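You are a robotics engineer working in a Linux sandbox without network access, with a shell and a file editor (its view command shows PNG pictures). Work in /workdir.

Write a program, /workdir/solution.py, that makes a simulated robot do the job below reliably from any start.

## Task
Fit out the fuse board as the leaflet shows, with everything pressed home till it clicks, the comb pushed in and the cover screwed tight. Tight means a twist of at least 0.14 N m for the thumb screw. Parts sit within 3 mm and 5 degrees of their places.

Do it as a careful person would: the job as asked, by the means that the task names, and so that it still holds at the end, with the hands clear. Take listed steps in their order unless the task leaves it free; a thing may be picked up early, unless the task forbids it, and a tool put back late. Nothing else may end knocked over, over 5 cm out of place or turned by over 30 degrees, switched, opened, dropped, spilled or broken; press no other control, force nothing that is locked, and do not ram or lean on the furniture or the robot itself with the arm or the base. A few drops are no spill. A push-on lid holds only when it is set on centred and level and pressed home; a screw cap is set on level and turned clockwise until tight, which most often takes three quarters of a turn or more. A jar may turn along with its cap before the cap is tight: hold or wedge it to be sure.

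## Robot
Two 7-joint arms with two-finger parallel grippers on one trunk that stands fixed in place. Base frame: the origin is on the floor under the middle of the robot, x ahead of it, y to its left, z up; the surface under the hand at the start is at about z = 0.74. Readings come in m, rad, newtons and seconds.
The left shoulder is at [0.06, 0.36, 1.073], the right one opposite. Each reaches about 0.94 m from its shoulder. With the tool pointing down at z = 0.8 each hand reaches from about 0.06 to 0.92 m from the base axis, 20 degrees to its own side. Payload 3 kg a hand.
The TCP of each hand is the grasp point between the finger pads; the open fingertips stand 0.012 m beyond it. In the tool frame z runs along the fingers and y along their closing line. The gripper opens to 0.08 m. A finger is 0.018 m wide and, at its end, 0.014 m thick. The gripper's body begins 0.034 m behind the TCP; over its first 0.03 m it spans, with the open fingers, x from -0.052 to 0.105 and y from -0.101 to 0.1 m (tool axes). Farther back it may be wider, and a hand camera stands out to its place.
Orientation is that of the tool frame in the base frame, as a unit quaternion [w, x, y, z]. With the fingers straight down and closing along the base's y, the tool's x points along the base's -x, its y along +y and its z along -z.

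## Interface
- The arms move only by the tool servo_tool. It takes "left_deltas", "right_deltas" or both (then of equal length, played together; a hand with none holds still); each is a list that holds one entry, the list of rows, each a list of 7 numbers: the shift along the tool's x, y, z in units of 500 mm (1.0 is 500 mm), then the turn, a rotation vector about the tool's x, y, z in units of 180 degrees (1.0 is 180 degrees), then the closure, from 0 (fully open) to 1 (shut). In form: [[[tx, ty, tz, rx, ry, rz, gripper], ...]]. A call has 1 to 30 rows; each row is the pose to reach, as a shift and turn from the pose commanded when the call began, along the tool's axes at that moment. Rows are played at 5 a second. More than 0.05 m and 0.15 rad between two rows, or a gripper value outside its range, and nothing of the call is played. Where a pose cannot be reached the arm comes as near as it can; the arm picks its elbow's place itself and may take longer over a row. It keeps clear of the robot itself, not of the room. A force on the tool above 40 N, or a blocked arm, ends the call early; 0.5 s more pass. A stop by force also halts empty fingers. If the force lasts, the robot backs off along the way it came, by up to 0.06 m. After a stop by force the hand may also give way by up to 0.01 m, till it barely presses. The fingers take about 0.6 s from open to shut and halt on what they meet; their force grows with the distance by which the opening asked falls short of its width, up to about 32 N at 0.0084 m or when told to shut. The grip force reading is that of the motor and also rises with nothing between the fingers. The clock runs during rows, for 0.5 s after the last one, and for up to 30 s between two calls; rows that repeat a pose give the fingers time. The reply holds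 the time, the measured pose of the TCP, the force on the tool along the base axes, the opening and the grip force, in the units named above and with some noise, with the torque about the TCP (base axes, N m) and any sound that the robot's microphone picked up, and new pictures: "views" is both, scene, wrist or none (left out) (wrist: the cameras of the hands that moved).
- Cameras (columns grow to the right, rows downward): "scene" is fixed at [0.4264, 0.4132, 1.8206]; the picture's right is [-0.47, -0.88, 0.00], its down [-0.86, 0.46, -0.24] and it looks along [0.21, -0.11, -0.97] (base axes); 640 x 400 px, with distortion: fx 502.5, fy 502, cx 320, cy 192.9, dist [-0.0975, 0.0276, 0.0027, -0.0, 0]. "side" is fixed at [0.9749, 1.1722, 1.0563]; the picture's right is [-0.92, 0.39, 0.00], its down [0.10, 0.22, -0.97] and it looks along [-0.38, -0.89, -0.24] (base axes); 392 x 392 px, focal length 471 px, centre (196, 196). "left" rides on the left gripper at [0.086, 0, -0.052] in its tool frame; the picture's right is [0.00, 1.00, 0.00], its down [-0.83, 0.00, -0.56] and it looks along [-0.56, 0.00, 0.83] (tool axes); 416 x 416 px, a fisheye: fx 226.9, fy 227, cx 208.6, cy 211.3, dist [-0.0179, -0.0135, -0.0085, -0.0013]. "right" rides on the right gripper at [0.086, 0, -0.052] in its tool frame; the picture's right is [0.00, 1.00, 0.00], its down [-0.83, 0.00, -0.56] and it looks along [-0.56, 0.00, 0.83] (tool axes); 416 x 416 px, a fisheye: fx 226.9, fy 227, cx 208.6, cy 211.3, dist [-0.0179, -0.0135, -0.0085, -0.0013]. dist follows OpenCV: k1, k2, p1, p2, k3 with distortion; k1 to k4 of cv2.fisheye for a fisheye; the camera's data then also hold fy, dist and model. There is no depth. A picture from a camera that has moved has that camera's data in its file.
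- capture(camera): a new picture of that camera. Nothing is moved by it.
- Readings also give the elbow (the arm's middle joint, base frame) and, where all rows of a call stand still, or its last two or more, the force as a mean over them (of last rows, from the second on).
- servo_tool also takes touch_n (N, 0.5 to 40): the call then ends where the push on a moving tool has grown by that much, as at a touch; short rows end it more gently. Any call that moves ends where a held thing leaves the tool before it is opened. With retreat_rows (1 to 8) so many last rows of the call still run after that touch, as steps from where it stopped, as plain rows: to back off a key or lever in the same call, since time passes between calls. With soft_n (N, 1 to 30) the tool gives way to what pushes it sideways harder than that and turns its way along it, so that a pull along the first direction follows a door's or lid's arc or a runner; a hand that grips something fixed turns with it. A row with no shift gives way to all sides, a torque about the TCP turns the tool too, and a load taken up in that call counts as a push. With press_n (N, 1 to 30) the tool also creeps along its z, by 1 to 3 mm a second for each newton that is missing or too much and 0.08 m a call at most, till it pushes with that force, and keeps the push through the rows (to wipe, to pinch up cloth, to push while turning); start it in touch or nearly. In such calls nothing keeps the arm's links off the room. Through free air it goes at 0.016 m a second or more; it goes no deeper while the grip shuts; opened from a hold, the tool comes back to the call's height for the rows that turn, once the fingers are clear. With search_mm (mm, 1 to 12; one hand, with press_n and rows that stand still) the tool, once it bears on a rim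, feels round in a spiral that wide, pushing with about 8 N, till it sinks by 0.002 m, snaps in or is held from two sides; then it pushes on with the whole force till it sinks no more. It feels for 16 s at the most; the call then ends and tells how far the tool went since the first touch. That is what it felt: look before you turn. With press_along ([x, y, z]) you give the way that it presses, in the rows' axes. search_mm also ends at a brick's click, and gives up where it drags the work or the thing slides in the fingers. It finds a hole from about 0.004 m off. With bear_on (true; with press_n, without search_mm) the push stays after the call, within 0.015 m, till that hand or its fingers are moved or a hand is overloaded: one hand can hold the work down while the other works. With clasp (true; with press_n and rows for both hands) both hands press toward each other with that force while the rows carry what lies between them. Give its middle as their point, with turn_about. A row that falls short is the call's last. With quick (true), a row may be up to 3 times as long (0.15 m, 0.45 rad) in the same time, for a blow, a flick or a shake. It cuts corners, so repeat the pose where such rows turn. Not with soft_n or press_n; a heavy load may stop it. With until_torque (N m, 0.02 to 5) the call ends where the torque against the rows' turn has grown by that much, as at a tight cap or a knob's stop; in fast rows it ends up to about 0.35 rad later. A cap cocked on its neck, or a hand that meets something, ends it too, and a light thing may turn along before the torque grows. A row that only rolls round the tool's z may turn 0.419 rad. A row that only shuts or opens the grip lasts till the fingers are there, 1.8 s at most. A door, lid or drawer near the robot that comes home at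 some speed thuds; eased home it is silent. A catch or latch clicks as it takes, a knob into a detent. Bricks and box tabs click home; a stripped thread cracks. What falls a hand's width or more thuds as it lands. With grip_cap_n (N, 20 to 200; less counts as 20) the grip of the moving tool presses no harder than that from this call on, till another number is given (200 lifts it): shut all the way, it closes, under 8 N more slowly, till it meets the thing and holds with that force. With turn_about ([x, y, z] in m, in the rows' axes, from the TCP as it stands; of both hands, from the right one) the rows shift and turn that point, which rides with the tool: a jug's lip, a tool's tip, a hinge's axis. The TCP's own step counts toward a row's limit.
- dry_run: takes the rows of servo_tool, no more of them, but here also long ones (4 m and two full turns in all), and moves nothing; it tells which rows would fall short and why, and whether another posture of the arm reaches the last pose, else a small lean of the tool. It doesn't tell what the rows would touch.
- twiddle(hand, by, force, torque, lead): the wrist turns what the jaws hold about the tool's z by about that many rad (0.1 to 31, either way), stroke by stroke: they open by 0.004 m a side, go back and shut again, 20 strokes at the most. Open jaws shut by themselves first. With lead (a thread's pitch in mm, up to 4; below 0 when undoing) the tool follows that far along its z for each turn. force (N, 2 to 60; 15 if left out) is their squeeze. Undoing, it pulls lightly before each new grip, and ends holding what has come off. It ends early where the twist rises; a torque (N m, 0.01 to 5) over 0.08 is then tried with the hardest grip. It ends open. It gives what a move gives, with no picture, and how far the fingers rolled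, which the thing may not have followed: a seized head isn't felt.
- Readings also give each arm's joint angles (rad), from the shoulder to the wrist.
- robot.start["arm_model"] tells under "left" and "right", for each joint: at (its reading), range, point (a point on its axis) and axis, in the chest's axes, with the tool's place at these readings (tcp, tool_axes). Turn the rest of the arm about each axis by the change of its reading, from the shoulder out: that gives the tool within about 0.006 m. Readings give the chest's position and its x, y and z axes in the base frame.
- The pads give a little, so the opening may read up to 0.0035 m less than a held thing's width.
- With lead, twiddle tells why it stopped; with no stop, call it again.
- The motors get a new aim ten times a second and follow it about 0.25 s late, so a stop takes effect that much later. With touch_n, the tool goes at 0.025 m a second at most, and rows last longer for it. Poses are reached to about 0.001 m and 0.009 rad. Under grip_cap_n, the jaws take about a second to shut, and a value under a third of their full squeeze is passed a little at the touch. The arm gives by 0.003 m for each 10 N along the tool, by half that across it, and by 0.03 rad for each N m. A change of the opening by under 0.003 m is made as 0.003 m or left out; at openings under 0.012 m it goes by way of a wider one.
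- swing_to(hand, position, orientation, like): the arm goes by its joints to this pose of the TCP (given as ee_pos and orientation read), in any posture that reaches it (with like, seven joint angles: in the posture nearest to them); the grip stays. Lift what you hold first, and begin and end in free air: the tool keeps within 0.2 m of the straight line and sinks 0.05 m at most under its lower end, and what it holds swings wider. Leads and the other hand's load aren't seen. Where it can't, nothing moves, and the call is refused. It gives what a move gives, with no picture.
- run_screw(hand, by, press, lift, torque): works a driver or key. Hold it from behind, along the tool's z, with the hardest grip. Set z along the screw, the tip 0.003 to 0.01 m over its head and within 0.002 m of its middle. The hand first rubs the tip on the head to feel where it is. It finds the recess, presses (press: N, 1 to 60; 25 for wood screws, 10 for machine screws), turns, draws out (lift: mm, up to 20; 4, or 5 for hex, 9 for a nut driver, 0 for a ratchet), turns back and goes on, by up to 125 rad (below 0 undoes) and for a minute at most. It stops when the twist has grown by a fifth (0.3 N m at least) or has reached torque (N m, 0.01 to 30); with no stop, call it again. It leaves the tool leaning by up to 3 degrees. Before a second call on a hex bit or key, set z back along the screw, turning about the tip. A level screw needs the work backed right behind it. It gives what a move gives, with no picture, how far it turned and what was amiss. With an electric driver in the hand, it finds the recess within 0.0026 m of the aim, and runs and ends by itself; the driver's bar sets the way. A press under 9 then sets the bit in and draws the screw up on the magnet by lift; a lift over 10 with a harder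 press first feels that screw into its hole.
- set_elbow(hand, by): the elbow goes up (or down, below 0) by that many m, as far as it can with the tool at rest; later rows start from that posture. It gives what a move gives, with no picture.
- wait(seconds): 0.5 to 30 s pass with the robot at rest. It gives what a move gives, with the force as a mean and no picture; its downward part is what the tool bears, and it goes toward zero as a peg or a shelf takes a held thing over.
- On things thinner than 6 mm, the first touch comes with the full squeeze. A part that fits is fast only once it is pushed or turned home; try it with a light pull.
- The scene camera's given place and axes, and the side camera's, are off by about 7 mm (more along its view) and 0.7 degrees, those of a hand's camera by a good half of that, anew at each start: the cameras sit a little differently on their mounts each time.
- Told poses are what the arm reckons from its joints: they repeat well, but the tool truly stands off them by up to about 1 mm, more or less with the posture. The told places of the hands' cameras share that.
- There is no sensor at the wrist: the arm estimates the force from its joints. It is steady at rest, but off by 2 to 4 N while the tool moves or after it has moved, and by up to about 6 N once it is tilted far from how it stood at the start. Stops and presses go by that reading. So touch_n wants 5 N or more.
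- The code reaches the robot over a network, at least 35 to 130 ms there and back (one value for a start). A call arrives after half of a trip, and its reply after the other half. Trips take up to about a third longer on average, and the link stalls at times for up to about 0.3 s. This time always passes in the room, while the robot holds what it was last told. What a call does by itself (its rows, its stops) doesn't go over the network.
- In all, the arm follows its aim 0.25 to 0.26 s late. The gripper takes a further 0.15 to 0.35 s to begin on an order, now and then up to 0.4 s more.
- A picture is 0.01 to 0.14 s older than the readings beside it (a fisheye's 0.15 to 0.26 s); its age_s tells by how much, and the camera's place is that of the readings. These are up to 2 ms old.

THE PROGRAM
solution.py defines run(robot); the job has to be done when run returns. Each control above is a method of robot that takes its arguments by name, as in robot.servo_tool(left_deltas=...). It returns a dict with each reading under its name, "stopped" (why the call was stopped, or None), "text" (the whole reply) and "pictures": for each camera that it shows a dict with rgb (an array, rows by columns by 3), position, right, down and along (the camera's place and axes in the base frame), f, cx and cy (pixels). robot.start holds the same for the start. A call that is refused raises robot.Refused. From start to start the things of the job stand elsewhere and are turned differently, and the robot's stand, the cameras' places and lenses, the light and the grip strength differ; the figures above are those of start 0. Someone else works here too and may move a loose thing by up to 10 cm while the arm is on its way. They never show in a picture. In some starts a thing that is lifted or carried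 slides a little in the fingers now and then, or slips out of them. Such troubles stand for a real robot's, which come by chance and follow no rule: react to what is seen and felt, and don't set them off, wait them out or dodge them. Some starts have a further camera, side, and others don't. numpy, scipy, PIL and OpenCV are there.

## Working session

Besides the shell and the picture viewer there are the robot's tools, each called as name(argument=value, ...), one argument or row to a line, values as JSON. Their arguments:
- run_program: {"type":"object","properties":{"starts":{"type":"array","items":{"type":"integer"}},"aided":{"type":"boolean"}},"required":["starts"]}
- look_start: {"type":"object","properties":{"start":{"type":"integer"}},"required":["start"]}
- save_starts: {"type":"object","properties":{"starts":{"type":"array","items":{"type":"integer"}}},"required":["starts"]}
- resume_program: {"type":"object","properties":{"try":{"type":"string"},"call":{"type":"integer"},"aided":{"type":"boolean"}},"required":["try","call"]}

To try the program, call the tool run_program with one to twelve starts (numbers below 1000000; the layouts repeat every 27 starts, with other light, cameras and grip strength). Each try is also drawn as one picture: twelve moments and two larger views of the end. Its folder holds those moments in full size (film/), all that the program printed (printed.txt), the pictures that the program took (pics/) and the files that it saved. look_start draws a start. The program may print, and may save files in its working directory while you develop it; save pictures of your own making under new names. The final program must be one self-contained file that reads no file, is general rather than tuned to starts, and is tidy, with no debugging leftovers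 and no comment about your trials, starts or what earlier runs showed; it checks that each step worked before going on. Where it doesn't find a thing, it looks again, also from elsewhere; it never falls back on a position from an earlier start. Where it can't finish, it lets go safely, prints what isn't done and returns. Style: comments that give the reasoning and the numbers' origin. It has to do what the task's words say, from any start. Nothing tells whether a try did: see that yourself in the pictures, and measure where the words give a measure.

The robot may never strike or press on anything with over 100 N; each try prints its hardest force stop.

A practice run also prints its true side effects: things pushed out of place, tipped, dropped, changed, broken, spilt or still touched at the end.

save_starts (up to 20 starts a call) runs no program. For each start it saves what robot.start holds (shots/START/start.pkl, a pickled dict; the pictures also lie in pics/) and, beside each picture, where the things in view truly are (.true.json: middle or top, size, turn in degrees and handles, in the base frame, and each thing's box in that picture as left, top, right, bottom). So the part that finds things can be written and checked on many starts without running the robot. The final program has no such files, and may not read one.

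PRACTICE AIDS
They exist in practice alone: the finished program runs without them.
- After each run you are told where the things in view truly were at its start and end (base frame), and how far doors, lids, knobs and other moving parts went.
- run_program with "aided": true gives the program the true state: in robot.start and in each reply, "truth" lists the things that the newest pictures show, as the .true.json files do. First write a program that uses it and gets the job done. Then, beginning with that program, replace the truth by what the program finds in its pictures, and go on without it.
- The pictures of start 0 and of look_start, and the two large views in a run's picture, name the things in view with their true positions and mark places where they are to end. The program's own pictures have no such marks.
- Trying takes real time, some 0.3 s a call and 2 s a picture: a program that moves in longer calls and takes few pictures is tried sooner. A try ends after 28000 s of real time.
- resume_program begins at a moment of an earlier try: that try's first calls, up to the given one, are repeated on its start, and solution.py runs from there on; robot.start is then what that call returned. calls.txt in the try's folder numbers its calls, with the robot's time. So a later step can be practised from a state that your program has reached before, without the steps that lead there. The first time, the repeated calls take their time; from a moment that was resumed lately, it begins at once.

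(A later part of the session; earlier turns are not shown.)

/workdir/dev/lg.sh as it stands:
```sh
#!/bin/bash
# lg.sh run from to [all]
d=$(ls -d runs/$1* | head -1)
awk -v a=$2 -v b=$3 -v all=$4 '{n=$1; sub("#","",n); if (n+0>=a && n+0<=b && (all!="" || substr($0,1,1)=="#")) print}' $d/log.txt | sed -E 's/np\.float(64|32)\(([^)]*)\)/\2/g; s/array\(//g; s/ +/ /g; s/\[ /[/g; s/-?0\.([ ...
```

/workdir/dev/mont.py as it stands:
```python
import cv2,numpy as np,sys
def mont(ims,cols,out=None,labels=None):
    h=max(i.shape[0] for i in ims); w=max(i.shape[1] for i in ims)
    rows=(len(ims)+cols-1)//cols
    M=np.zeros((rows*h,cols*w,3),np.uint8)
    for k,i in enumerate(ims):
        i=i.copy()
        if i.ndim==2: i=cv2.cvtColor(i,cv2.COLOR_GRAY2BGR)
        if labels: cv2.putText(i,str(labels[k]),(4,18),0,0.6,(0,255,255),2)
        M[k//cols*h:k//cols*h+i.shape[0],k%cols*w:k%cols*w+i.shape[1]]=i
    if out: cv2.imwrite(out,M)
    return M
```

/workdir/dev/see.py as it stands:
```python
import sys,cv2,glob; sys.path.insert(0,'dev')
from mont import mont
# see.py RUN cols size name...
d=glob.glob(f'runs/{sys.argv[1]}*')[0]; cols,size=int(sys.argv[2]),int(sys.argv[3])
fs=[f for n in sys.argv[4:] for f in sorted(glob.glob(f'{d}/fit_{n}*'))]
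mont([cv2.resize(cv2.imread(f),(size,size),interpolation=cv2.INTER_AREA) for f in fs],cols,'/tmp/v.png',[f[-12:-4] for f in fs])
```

View /tmp/v.png

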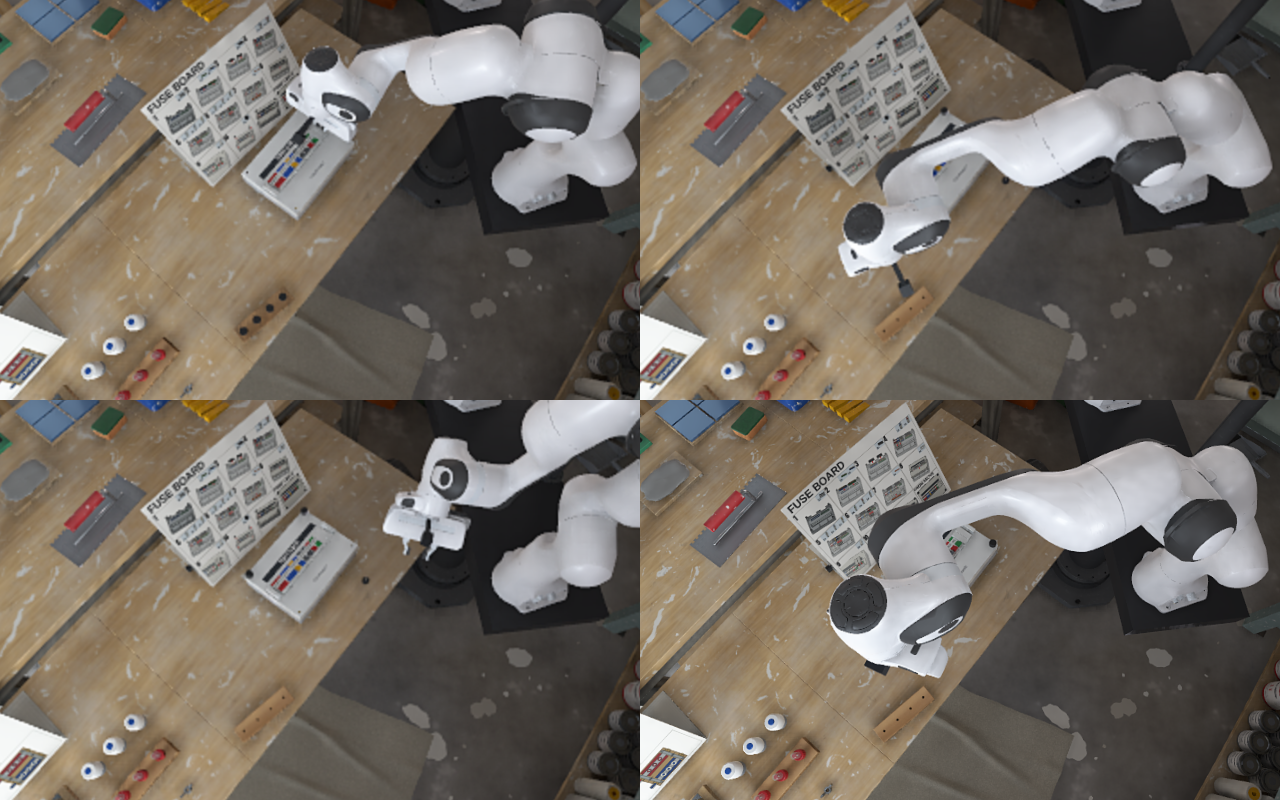

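```bash
cd /workdir && python dev/see.py 042_start45 3 430 0150 0160 0233; grep "found\|survey" runs/042_start45/log.txt | head -22 | cut -c1-120; grep "^ *246 " runs/042_start45/log.txt
```

```text
#19 survey merits=[1.09, 1.34]
#39 found rack merit=0.64 at=[ 819.5  640.4  740.    -0.    -0.  -150. ]
#39 found cover merit=1.49 at=[ 903.2  467.4  740.    -0.    -0.  -134. ]
#39 found main switch merit=1.01 at=[ 622.5  -62.5  740.     0.     0.  -138.4]
#39 found residual current switch merit=1.31 at=[ 617.2   57.9  740.     0.     0.  -133.3]
#39 found yellow breaker 5 merit=1.26 at=[ 526.3   46.4  740.     0.    -0.  -134.2]
#39 found blue breaker 6 merit=1.41 at=[ 547.6  150.6  740.     0.     0.  -126.6]
#39 found red breaker 9 merit=0.13 at=[ 411.6   66.9  740.     0.    -0.  -131.4]
#39 found green breaker 10 merit=1.38 at=[ 552.7  -89.7  740.     0.    -0.  -140.3]
#39 found comb merit=1.32 at=[ 539.8  284.2  740.     0.     0.  -145.3]
#39 found neutral bar merit=1.1 at=[ 409.6  248.6  740.     0.    -0.  -113.4]
#39 found earth bar merit=0.83 at=[324.  131.2 740.   -0.    0.   43.7]
#39 found left entry plate merit=1.44 at=[ 563.   392.8  740.    -0.     0.  -129.1]
#39 found right entry plate merit=1.33 at=[ 635.   441.2  740.    -0.     0.  -132.4]
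#39 found grey breaker 7 merit=1.39 at=[ 464.9  144.8  740.     0.     0.  -136.2]
#39 found grey breaker 8 merit=1.22 at=[ 411.6   66.9  740.     0.    -0.  -131.4]
#39 found blanking plug 11 merit=1.4 at=[ 697.4  485.3  740.     0.     0.  -139.1]
#39 found blanking plug 12 merit=1.27 at=[ 722.   537.6  740.    -0.    -0.  -133.1]
#150 seek main switch found=[(0.91, [409.0, 129.7, 866.4, -122.5, 40.9, 89.5])]
#160 seek main switch found=[(0.86, [601.2, -31.9, 821.0, 47.4, -172.1, -18.6])]
#172 seek main switch found=[(0.95, [455.2, 160.0, 884.1, 116.5, 11.8, -82.2])]
#182 seek main switch found=[(1.12, [624.1, -64.8, 750.8, -15.4, 32.0, 47.8])]
   246 servo r t840  p[ 381.7 -263.7 1047.7] f[-1.7  3.   0.2] o48.9 j[0.7 1.6 0.6] ['right hand out of reach, approached as far as the arm can: row 3 (row 3: joint 4 at its end (1 is at the shoul']
```

View /tmp/v.png

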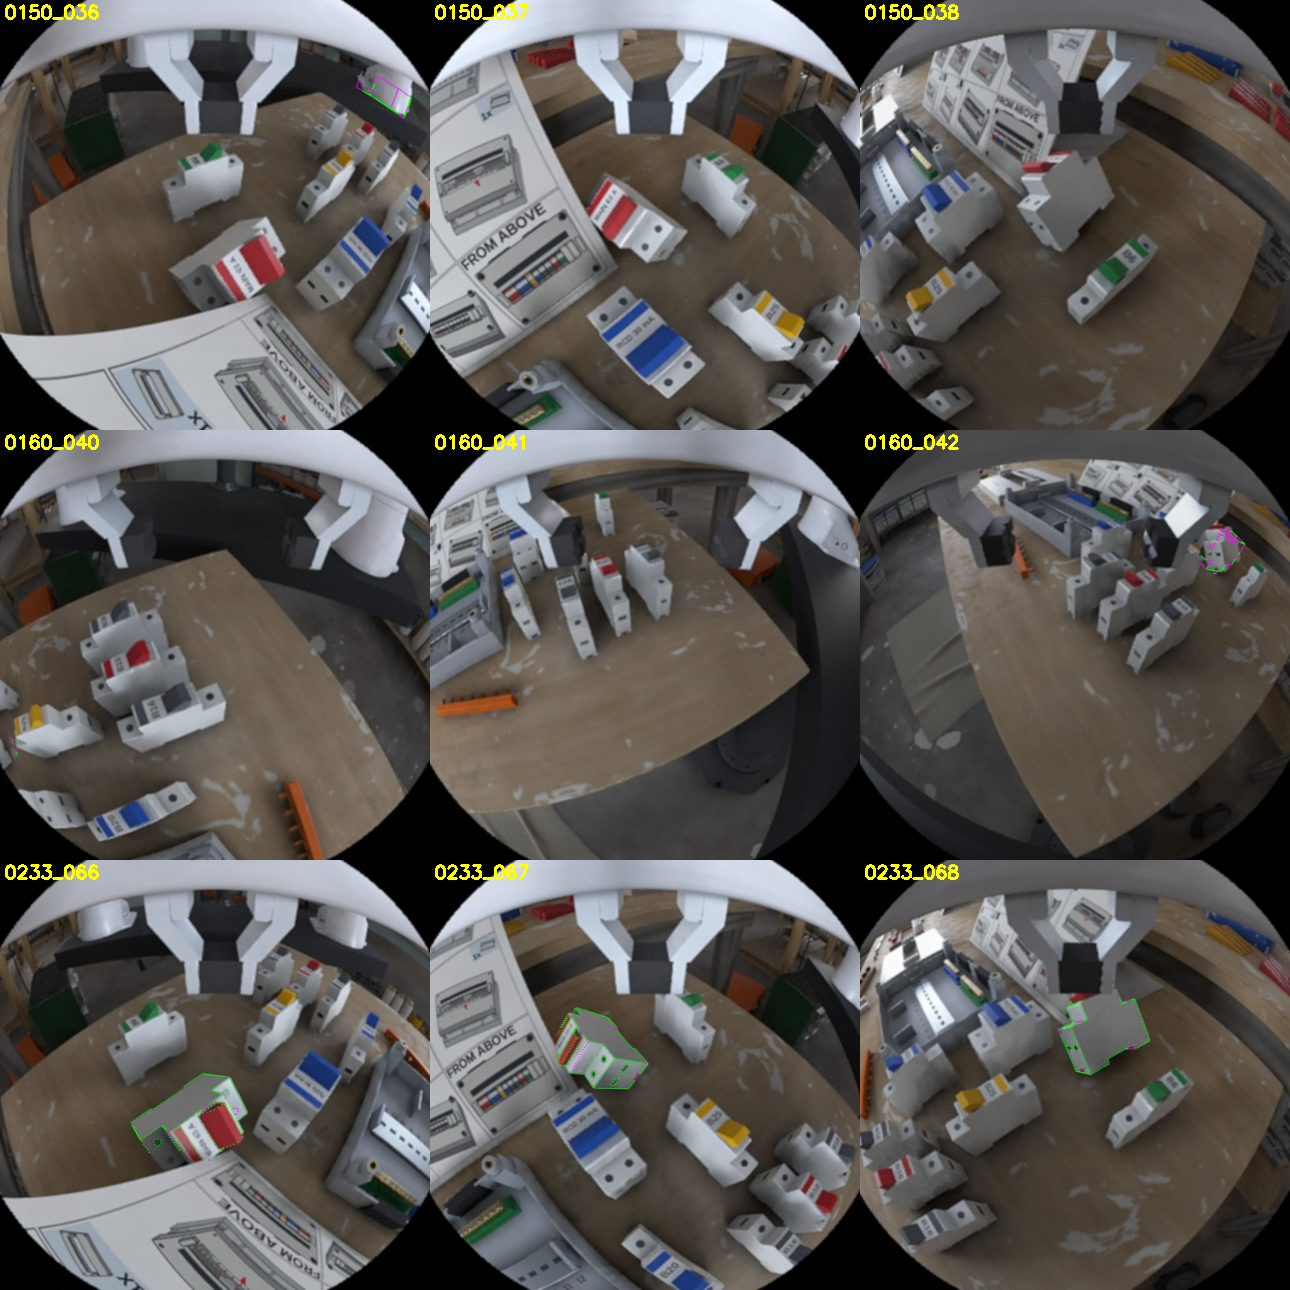

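```bash
cd /workdir && W=210 dev/lg.sh 042_start54 468 486 all; echo; W=170 dev/lg.sh 042_start49 476 520 all | grep -v newest
```

```text
 468 servo l t1423 touch_n=8 p[517.9 256. 826.7] f[1.5 -3.4 2.5] o27.5 j[0.4 -0.3 -2. ] 
 469 twidd l t1485 by=25 torque=0.2 lead=0.7 force=15 p[517.1 255.3 824.3] f[2.2 -4.8 3. ] o30.9 j[0.8 -0.7 -3.5] ['fingers rolled: 17.453', 'strokes: 7']
 470 servo l t1486 touch_n=8 p[517.1 255.5 825.4] f[0.5 -5.4 2.7] o30.9 j[0.8 -0.7 -3.5] 
 471 twidd l t1547 by=25 torque=0.2 lead=0.7 force=15 p[516.3 254.6 822.8] f[2.5 -4.3 2.9] o30.9 j[0.8 -0.7 -3.5] ['fingers rolled: 15.708', 'strokes: 6']
 472 servo l t1548 touch_n=8 p[516.3 254.5 822.8] f[2.5 -4.3 2.9] o30.9 j[0.8 -0.7 -3.5] 
 473 twidd l t1590 by=25 torque=0.2 lead=0.7 force=15 p[516.1 254.6 821.9] f[1.9 -4.5 1. ] o30.8 j[0.4 -0.3 -1.2] ['fingers rolled: 4.555', 'strokes: 5', 'stopped: the twist at the wrist rose to the torque aske
 474 servo l t1591 touch_n=8 p[516.1 254.6 821.9] f[2. -4.4 1. ] o30.8 j[0.4 -0.3 -1.2] 
 475 twidd l t1612 by=3 torque=0.4 lead=0.7 force=60 p[516.1 254.3 822.4] f[0.4 -3.4 1.2] o29.8 j[0.6 -0.4 -2. ] ['fingers rolled: 3.002', 'strokes: 3']
 476 servo l t1613 p[515.9 254.3 840 ] f[1.7 -4.2 2.6] o29.8 j[0.6 -0.4 -2.1] 
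 477 servo l t1614 p[515.9 254.2 839.9] f[1.7 -4.3 2.5] o0.0 j[0.6 -0.4 -2.1] 
 478 servo l t1616 touch_n=6 p[516. 254. 833.4] f[-0.4 -5.6 3.8] o8.8 j[0.6 -0.4 -2.1] ['row 2 : the force on the tool passed its limit at 40 N (the readings are from after the ']
#478 !! stopped in row 2 (left hand): the force on the tool passed its limit at 40 N (the readings are from after the stop); the commanded pose is now the measured one
 479 servo l t1617 p[515.9 254.2 849.3] f[0.1 -3.7 1.2] o0.0 j[0.6 -0.3 -2.1] 
 480 servo l t1619 p[517.6 255.7 850.4] f[2.2 -4.6 2. ] o28.1 j[0.6 -0.3 -2. ] 
#481 measure box m1.41 e0.57 [0.8 -0.1 0 0 0 0.2]
#481 newest m1.41 e0.57 sees=1
#481 measure thumb screw 3 m1.18 e0.68 [1. 0 0 0 0 10.6]
#481 newest m1.18 e0.68 sees=1
#481 confirm thumb screw 3 offset=[1. 0 0 0 0 10.6]
 482 servo l t1621 touch_n=8 p[516.1 255.5 839.9] f[0.5 -4.9 1.7] o28.1 j[0.6 -0.3 -2. ] 
 483 servo l t1623 touch_n=8 p[516.2 255.6 822.4] f[1.4 -3.4 1.5] o28.1 j[0.5 -0.4 -2. ] 
 484 twidd l t1656 by=25 torque=0.2 lead=0.7 force=15 p[516.4 255.8 822.5] f[0.7 -3.7 1.2] o30.8 j[0.4 -0.3 -1.2] ['fingers rolled: 1.833', 'strokes: 5', 'stopped: the twist at the wrist rose to the torque aske
 485 servo l t1657 touch_n=8 p[516.4 255.8 822.5] f[0.7 -3.6 1.3] o30.8 j[0.4 -0.3 -1.2] 
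 486 twidd l t1677 by=3 torque=0.4 lead=0.7 force=60 p[516.1 255.6 822.7] f[0 -3.8 0.8] o29.8 j[0.6 -0.5 -2. ] ['fingers rolled: 3.002', 'strokes: 3']

 476 servo l t1327 p[778.9 574.3 774.4] f[0.7 1. -0.5] o18.9 j[0.2 -0.2 -2. ] 
#476 gripped left opening=18.9 width=19.8 force=[0.7 1.1 -0.5]
 477 servo l t1329 p[779.1 527.3 863.4] f[0.6 1.4 -2.7] o18.9 j[0.2 -0.2 -1.9] 
 478 servo l t1334 p[693.3 176.6 862.8] f[1. 2.2 -1.2] o18.9 j[0 0 0.2] 
 479 servo l t1336 p[674.6 106.5 863.2] f[1.6 0.9 0.1] o18.9 j[-0.1 0 0.7] 
#480 hold thumb screw 2 gain=0.37 e0.62 [0.7 -0.3 2. 0.1 0 -0.1]
#480 measure box m1.0 e0.57 [-2.4 -0.4 0 0 0 0.3]
 481 servo l t1340 touch_n=8 p[676.8 107.8 835.4] f[0.6 0.3 -0.9] o18.9 j[-0.1 0.1 0.7] 
#482 hold thumb screw 2 gain=0.68 e0.68 [1. -0.2 1.7 0 0.3 -0.1]
#482 measure box m0.9 e0.52 [0 0.1 0 0 0 0 ]
 483 servo l t1343 touch_n=8 p[675.8 109.2 835.3] f[1.3 0.6 -0.4] o18.9 j[-0.1 0.1 0.7] 
 484 servo l t1344 touch_n=6 p[676.1 107.5 824.5] f[2. 1.9 0.3] o18.9 j[-0.1 0.1 0.7] ['row 2 : TOUCH;']
#484 lowered proud=2.78 entry=[0 0 4.2 0 0 0 ] at=[0.8 0.3 2.8 0.1 0.1 0.1]
#485 hold thumb screw 2 gain=0.63 e0.66 [0.6 -0.3 1.7 0 -0.5 -0.1]
 486 servo l t1363 press_n=8 search_mm=2.5 p[674.9 111. 824.4] f[0.8 1.1 7. ] o18.9 j[-0.1 0.1 0.7] ['the left tool went since the first touch: [-0.0013, 0.0037, -0.0001]
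 487 servo l t1364 p[675. 111. 824.4] f[-3.4 -1. 7.2] o18.9 j[-0.1 0.1 0.6] 
#487 felt proud=2.69 at=[-0.9 -2.9 2.7 0.2 -0.1 -0.1]
#487 !! thumb screw 2 did not go in
 488 servo l t1366 p[675.8 113.1 859.3] f[0.5 0.7 -0.5] o18.9 j[-0.1 0.1 0.6] 
 489 servo l t1367 p[676. 108.4 863.7] f[1.5 0.9 -1.4] o18.9 j[-0.1 0 0.7] 
#490 hold thumb screw 2 gain=0.36 e0.58 [0.7 -0.2 1.9 0.4 2.2 -0.2]
#490 measure box m1.02 e0.57 [-2.8 -6.3 0 0 0 -0.2]
 491 servo l t1370 touch_n=8 p[673.4 114.5 835.7] f[0.9 1.4 -0.7] o18.9 j[-0.1 0.1 0.6] 
#492 hold thumb screw 2 gain=0.71 e0.68 [0.7 -0.6 1.9 0.7 2.1 -0.4]
#492 measure box m0.91 e0.52 [0.1 0 0 0 0 0 ]
 493 servo l t1373 touch_n=8 p[673. 114.9 835.5] f[1.1 0.9 -1.8] o18.9 j[-0.1 0 0.6] 
 494 servo l t1375 touch_n=6 p[672.6 114.3 824.9] f[2.1 0.7 -5.1] o18.9 j[-0.1 0 0.6] ['row 1 : TOUCH;']
#494 lowered proud=3.17 entry=[0 0 4.2 0 0 0 ] at=[0.5 -0.2 3.2 0 0.3 -0.1]
#495 hold thumb screw 2 gain=0.65 e0.63 [0.4 -0.4 0.6 0.2 0 -0.1]
 496 servo l t1392 press_n=8 search_mm=2.5 p[673.9 117.2 824.8] f[0.4 1.9 7. ] o18.9 j[0 0 0.6] ['the left tool went since the first touch: [0.0008, 0.0028, 0.0]']
 497 servo l t1394 p[673.9 117.3 824.8] f[-1.6 -0.6 5. ] o18.9 j[0 0 0.6] 
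#497 felt proud=3.08 at=[-2.4 -1.1 3.1 0.3 -0.1 -0.5]
#497 !! thumb screw 2 did not go in
 498 servo l t1395 p[674.6 118.9 860.5] f[2.1 1.2 -1.4] o18.9 j[-0.1 0 0.6] 
 499 servo l t1400 p[711.1 239.6 890 ] f[1.4 -0.2 -0.5] o18.9 j[0.3 -0.2 -1.4] 
 500 servo l t1402 p[722. 282.2 899.9] f[1.5 0.8 -1.9] o18.9 j[0.4 -0.3 -2.1] 
#501 hold thumb screw 2 gain=0.79 e0.44 [2.5 0 1.6 0 0.2 0 ]
 502 servo l t1407 p[665.1 284.4 899.7] f[0.9 0.4 -1.4] o18.9 j[0.1 -0.1 -0.6] 
#503 hold thumb screw 2 gain=0.27 e0.11 [0.3 -0.2 0.5 0 -0.1 0 ]
 504 servo l t1411 p[661. 231.2 899.8] f[0.9 2.8 -0.7] o18.9 j[-0.1 0 0.8] 
#505 hold thumb screw 2 gain=0.63 e0.56 [3.3 -0.3 1.4 0 -1. -0.1]
#505 !! thumb screw 2 has slid in the fingers
 506 servo l t1417 p[703.3 263.7 900.3] f[1. 0.6 -0.9] o18.9 j[0.3 -0.2 -1.2] 
 507 servo l t1420 p[725.1 279.2 900 ] f[0.2 1.4 -0.9] o18.9 j[0.4 -0.3 -2.2] 
#508 hold thumb screw 2 gain=0.76 e0.44 [-0.6 0.5 0 0 1.5 0.1]
 509 servo l t1424 p[665.4 284.9 900.4] f[0.1 0.8 0.8] o18.9 j[0.2 -0.1 -0.6] 
#510 hold thumb screw 2 gain=0.55 e0.44 [-0.2 -0.4 0.4 0 0.3 -0.1]
 511 servo l t1429 p[662.7 228.8 899.9] f[1.2 2.3 -0.8] o18.9 j[-0.1 0 0.9] 
#512 hold thumb screw 2 gain=0.63 e0.56 [0.1 0.1 0.2 -0.1 0 0 ]
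 513 servo l t1436 p[521. 79. 865.3] f[0.9 1.1 -0.5] o18.9 j[0 0 1.3] 
#514 hold thumb screw 2 gain=0.27 e0.51 [0 0.2 -0.2 -0.1 0 0 ]
 515 servo l t1442 touch_n=6 p[521.5 80.7 770.1] f[0.3 1.4 -0.7] o18.9 j[0 0 1.3] ['row 4 : TOUCH;']
#515 set down thumb screw 2 at=[518.3 77. 740.5 1. 0.1 -104.9]
 516 servo l t1444 p[521.5 80.7 770.1] f[0.5 1.3 -1. ] o24.8 j[0 0 1.3] 
 517 servo l t1446 p[521.1 80.9 846.9] f[0.4 1.6 -1.5] o24.8 j[0 0 1.3] 
#517 plan thumb screw 2 hold=(0.9, [0 , -2. , 25.6, 127.3, -127.3, 0 ]), 34, 0, None)
 518 servo l t1456 p[520.9 78.3 847.1] f[0.2 1.5 -0.7] o33.8 j[0.4 -0.3 -0.7] 
 519 servo l t1460 p[519.5 75.5 846.6] f[0.9 1.5 -0.8] o33.8 j[0.8 -0.6 -2.6] 
 520 servo l t1461 p[520.4 76.5 847.9] f[1.1 1. -1.6] o33.8 j[0.8 -0.6 -2.7] 
```

```bash
cd /workdir && W=170 dev/lg.sh 042_start52 248 282 all | grep -v newest; grep -h "knob" runs/042_*/log.txt | awk '{print $3,$4}' | sed 's/proud=//; s/turned=//' | tr '\n' ';'
```

```text
 248 servo l t665 touch_n=8 p[511.1 91.2 805.3] f[-3.2 2.8 -0.3] o58.7 j[-0.2 0.2 1.1] 
 249 servo l t666 p[511.2 91.1 805.3] f[-3.2 2.8 -0.2] o44.7 j[-0.2 0.2 1.1] 
#249 gripped left opening=44.7 width=44.85 force=[-3.5 2.9 -0.3]
 250 servo l t669 p[511.7 90.7 904.5] f[-3.8 1.7 -3.6] o44.7 j[-0.3 0.1 1.2] 
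 251 servo l t674 p[691.7 226.4 904.2] f[-1.7 0.8 -2.8] o44.7 j[-0.3 0.2 0.9] 
#252 hold grey breaker 8 gain=0.32 e0.61 [0.2 -0.1 0.1 0.1 0.3 0.3]
#252 measure box m1.36 e0.66 [-0.1 0 0 0 0 -0.1]
 253 servo l t680 touch_n=8 p[691.9 224.9 820.3] f[-2.6 1.5 -2.3] o44.5 j[-0.3 0.3 0.8] 
#254 hold grey breaker 8 gain=0.11 e0.66 [-0.1 -0.1 2.7 0.1 0.7 0.3]
#254 measure box m1.22 e0.6 [-0.1 0 0 0 0 0 ]
 255 servo l t684 touch_n=8 p[694.3 227.9 820.8] f[-3.6 1.9 -3.1] o44.5 j[-0.3 0.3 0.8] 
 256 servo l t686 touch_n=6 p[694.6 228. 815.8] f[-1.9 1.3 -0.7] o44.5 j[-0.3 0.3 0.8] ['row 1 : TOUCH;']
#256 lowered proud=2.89 entry=[0 0 1.5 0 0 0 ] at=[-0.5 0.4 2.9 0.3 0 0 ]
#257 hold grey breaker 8 gain=0.11 e0.66 [0.3 0 2.5 -0.1 0.6 0.2]
 258 servo l t708 press_n=8 search_mm=2.5 p[696.9 227.9 815.8] f[-2.3 3.2 6.2] o44.5 j[-0.3 0.3 0.8] ['the left tool went since the first touch: [0.0018, 0.0002, -0.0001]
 259 servo l t709 p[696.5 227.9 815.7] f[-1.9 5.6 4.3] o44.5 j[-0.3 0.3 0.8] 
#259 felt proud=2.82 at=[-2.4 1.3 2.8 -0.1 0.6 0.2]
#259 !! grey breaker 8 did not go in
 260 servo l t712 p[695.9 226.7 900.8] f[-2.8 2.1 -1.5] o44.5 j[-0.3 0.2 0.9] 
 261 servo l t714 p[692.4 225.3 904.9] f[-2.3 3.6 -1.2] o44.5 j[-0.3 0.2 0.9] 
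#262 hold grey breaker 8 gain=0.26 e0.59 [-0.4 0.1 2.6 -0.1 0 0.4]
#262 measure box m1.3 e0.64 [-2.5 0.5 0 0 0 0.4]
 263 servo l t730 touch_n=8 p[694.6 227. 820.5] f[-3.3 2.4 -2.7] o44.5 j[-0.3 0.3 0.8] 
#264 hold grey breaker 8 gain=0.13 e0.63 [0.3 -0.1 2.5 -0.1 0.3 0 ]
#264 measure box m1.19 e0.58 [-0.1 0.1 0 0 0 0 ]
 265 servo l t742 touch_n=8 p[696.2 228.8 819.8] f[-4.2 1.4 -3.2] o44.5 j[-0.3 0.3 0.8] 
 266 servo l t744 touch_n=6 p[696.9 228.7 815.7] f[-3.1 2.4 0.2] o44.5 j[-0.3 0.3 0.8] ['row 2 : TOUCH;']
#266 lowered proud=2.78 entry=[0 0 1.5 0 0 0 ] at=[0.1 0.3 2.8 0 -0.1 0.3]
#267 hold grey breaker 8 gain=0.11 e0.61 [0.2 0.2 2.5 0 0.2 0 ]
 268 servo l t764 press_n=8 search_mm=2.5 p[698.4 231. 815.6] f[-2.8 2.9 6.2] o44.5 j[-0.3 0.3 0.8] ['the left tool went since the first touch: [0.0016, 0.0024, -0.0001]'
 269 servo l t766 p[698.5 230.8 815.6] f[-7. 3.5 6.3] o44.5 j[-0.3 0.3 0.8] 
#269 felt proud=2.68 at=[-2.4 -0.6 2.7 -0.6 -0.1 0 ]
#269 !! grey breaker 8 did not go in
 270 servo l t768 p[698.5 229.1 902. ] f[-2.4 1.6 -1.9] o44.5 j[-0.3 0.2 0.9] 
 271 servo l t774 p[733.3 261. 905.7] f[-2.9 0.4 -0.1] o44.4 j[0.1 -0.1 -1.2] 
 272 servo l t776 p[749. 275.8 903.9] f[-1.3 1.6 -3.1] o44.2 j[0.2 -0.2 -2.2] 
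#273 hold grey breaker 8 gain=0.81 e0.71 [-1.4 0.2 9. -0.1 1.1 0.1]
#273 !! grey breaker 8 has slid in the fingers
 274 servo l t779 p[749. 275.7 913.8] f[-1.1 0.3 -2.7] o44.2 j[0.2 -0.2 -2.2] 
 275 servo l t781 p[751.1 272.5 913.8] f[-1.6 1.8 -1.7] o44.2 j[0.3 -0.2 -2.3] 
#276 hold grey breaker 8 gain=0.79 e0.7 [-0.2 0.3 0.1 -0.2 0.2 -0.2]
 277 servo l t786 p[691.3 276.3 914. ] f[-1.5 3.3 -3.3] o44.2 j[0 0 -0.7] 
#278 hold grey breaker 8 gain=0.39 e0.68 [0.3 -0.4 0.3 0.3 0.3 0.2]
 279 servo l t790 p[689.8 222.1 914.4] f[-1.9 1.2 -2.3] o44.2 j[-0.2 0.1 0.9] 
#280 hold grey breaker 8 gain=0.18 e0.61 [0.8 0.1 0.7 0 0.3 0.1]
#280 review comb m-0.02
#280 review blanking plug 12 m1.23
#280 seek comb found=[(1.46, [627.2, 356.3, 740.0, -0.0, 0.0, -142.8])]
 281 servo l t817 p[530.6 205. 913.9] f[-1.7 2.6 -2.3] o44.2 j[0.1 0 -1.2] 
 282 servo l t819 p[475.8 199.5 913.3] f[0 1.5 -0.9] o44.2 j[0.2 0 -2. ] 
0.6 40.63;0.49 40.88;0.39 40.88;0.68 40.81;0.49 38.1;0.79 40.44;0.78 38.34;0.66 40.54;1.68 41.5;1.57 40.81;1.17 40.89;1.35 40.81;0.3 40.63;0.6 40.7;0.7 40.42;0.3 41.05;0.9 40.63;0.9 40.7;0.7 40.44;0.79 40.81;0.9 40.63;0.9 40.89;0.8 40.44;0.7 40.81;0.6 40.63;0.51 40.7;0.62 40.7;0.61 40.63;0.8 40.81;0.51 41.14;0.82 40.89;0.91 43.2;0.79 40.63;0.68 40.7;0.67 40.44;0.56 40.81;0.19 40.81;0.38 40.88;0.47 40.44;0.09 38.26;1.09 40.65;0.88 40.7;0.78 45.55;0.98 40.63;
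```

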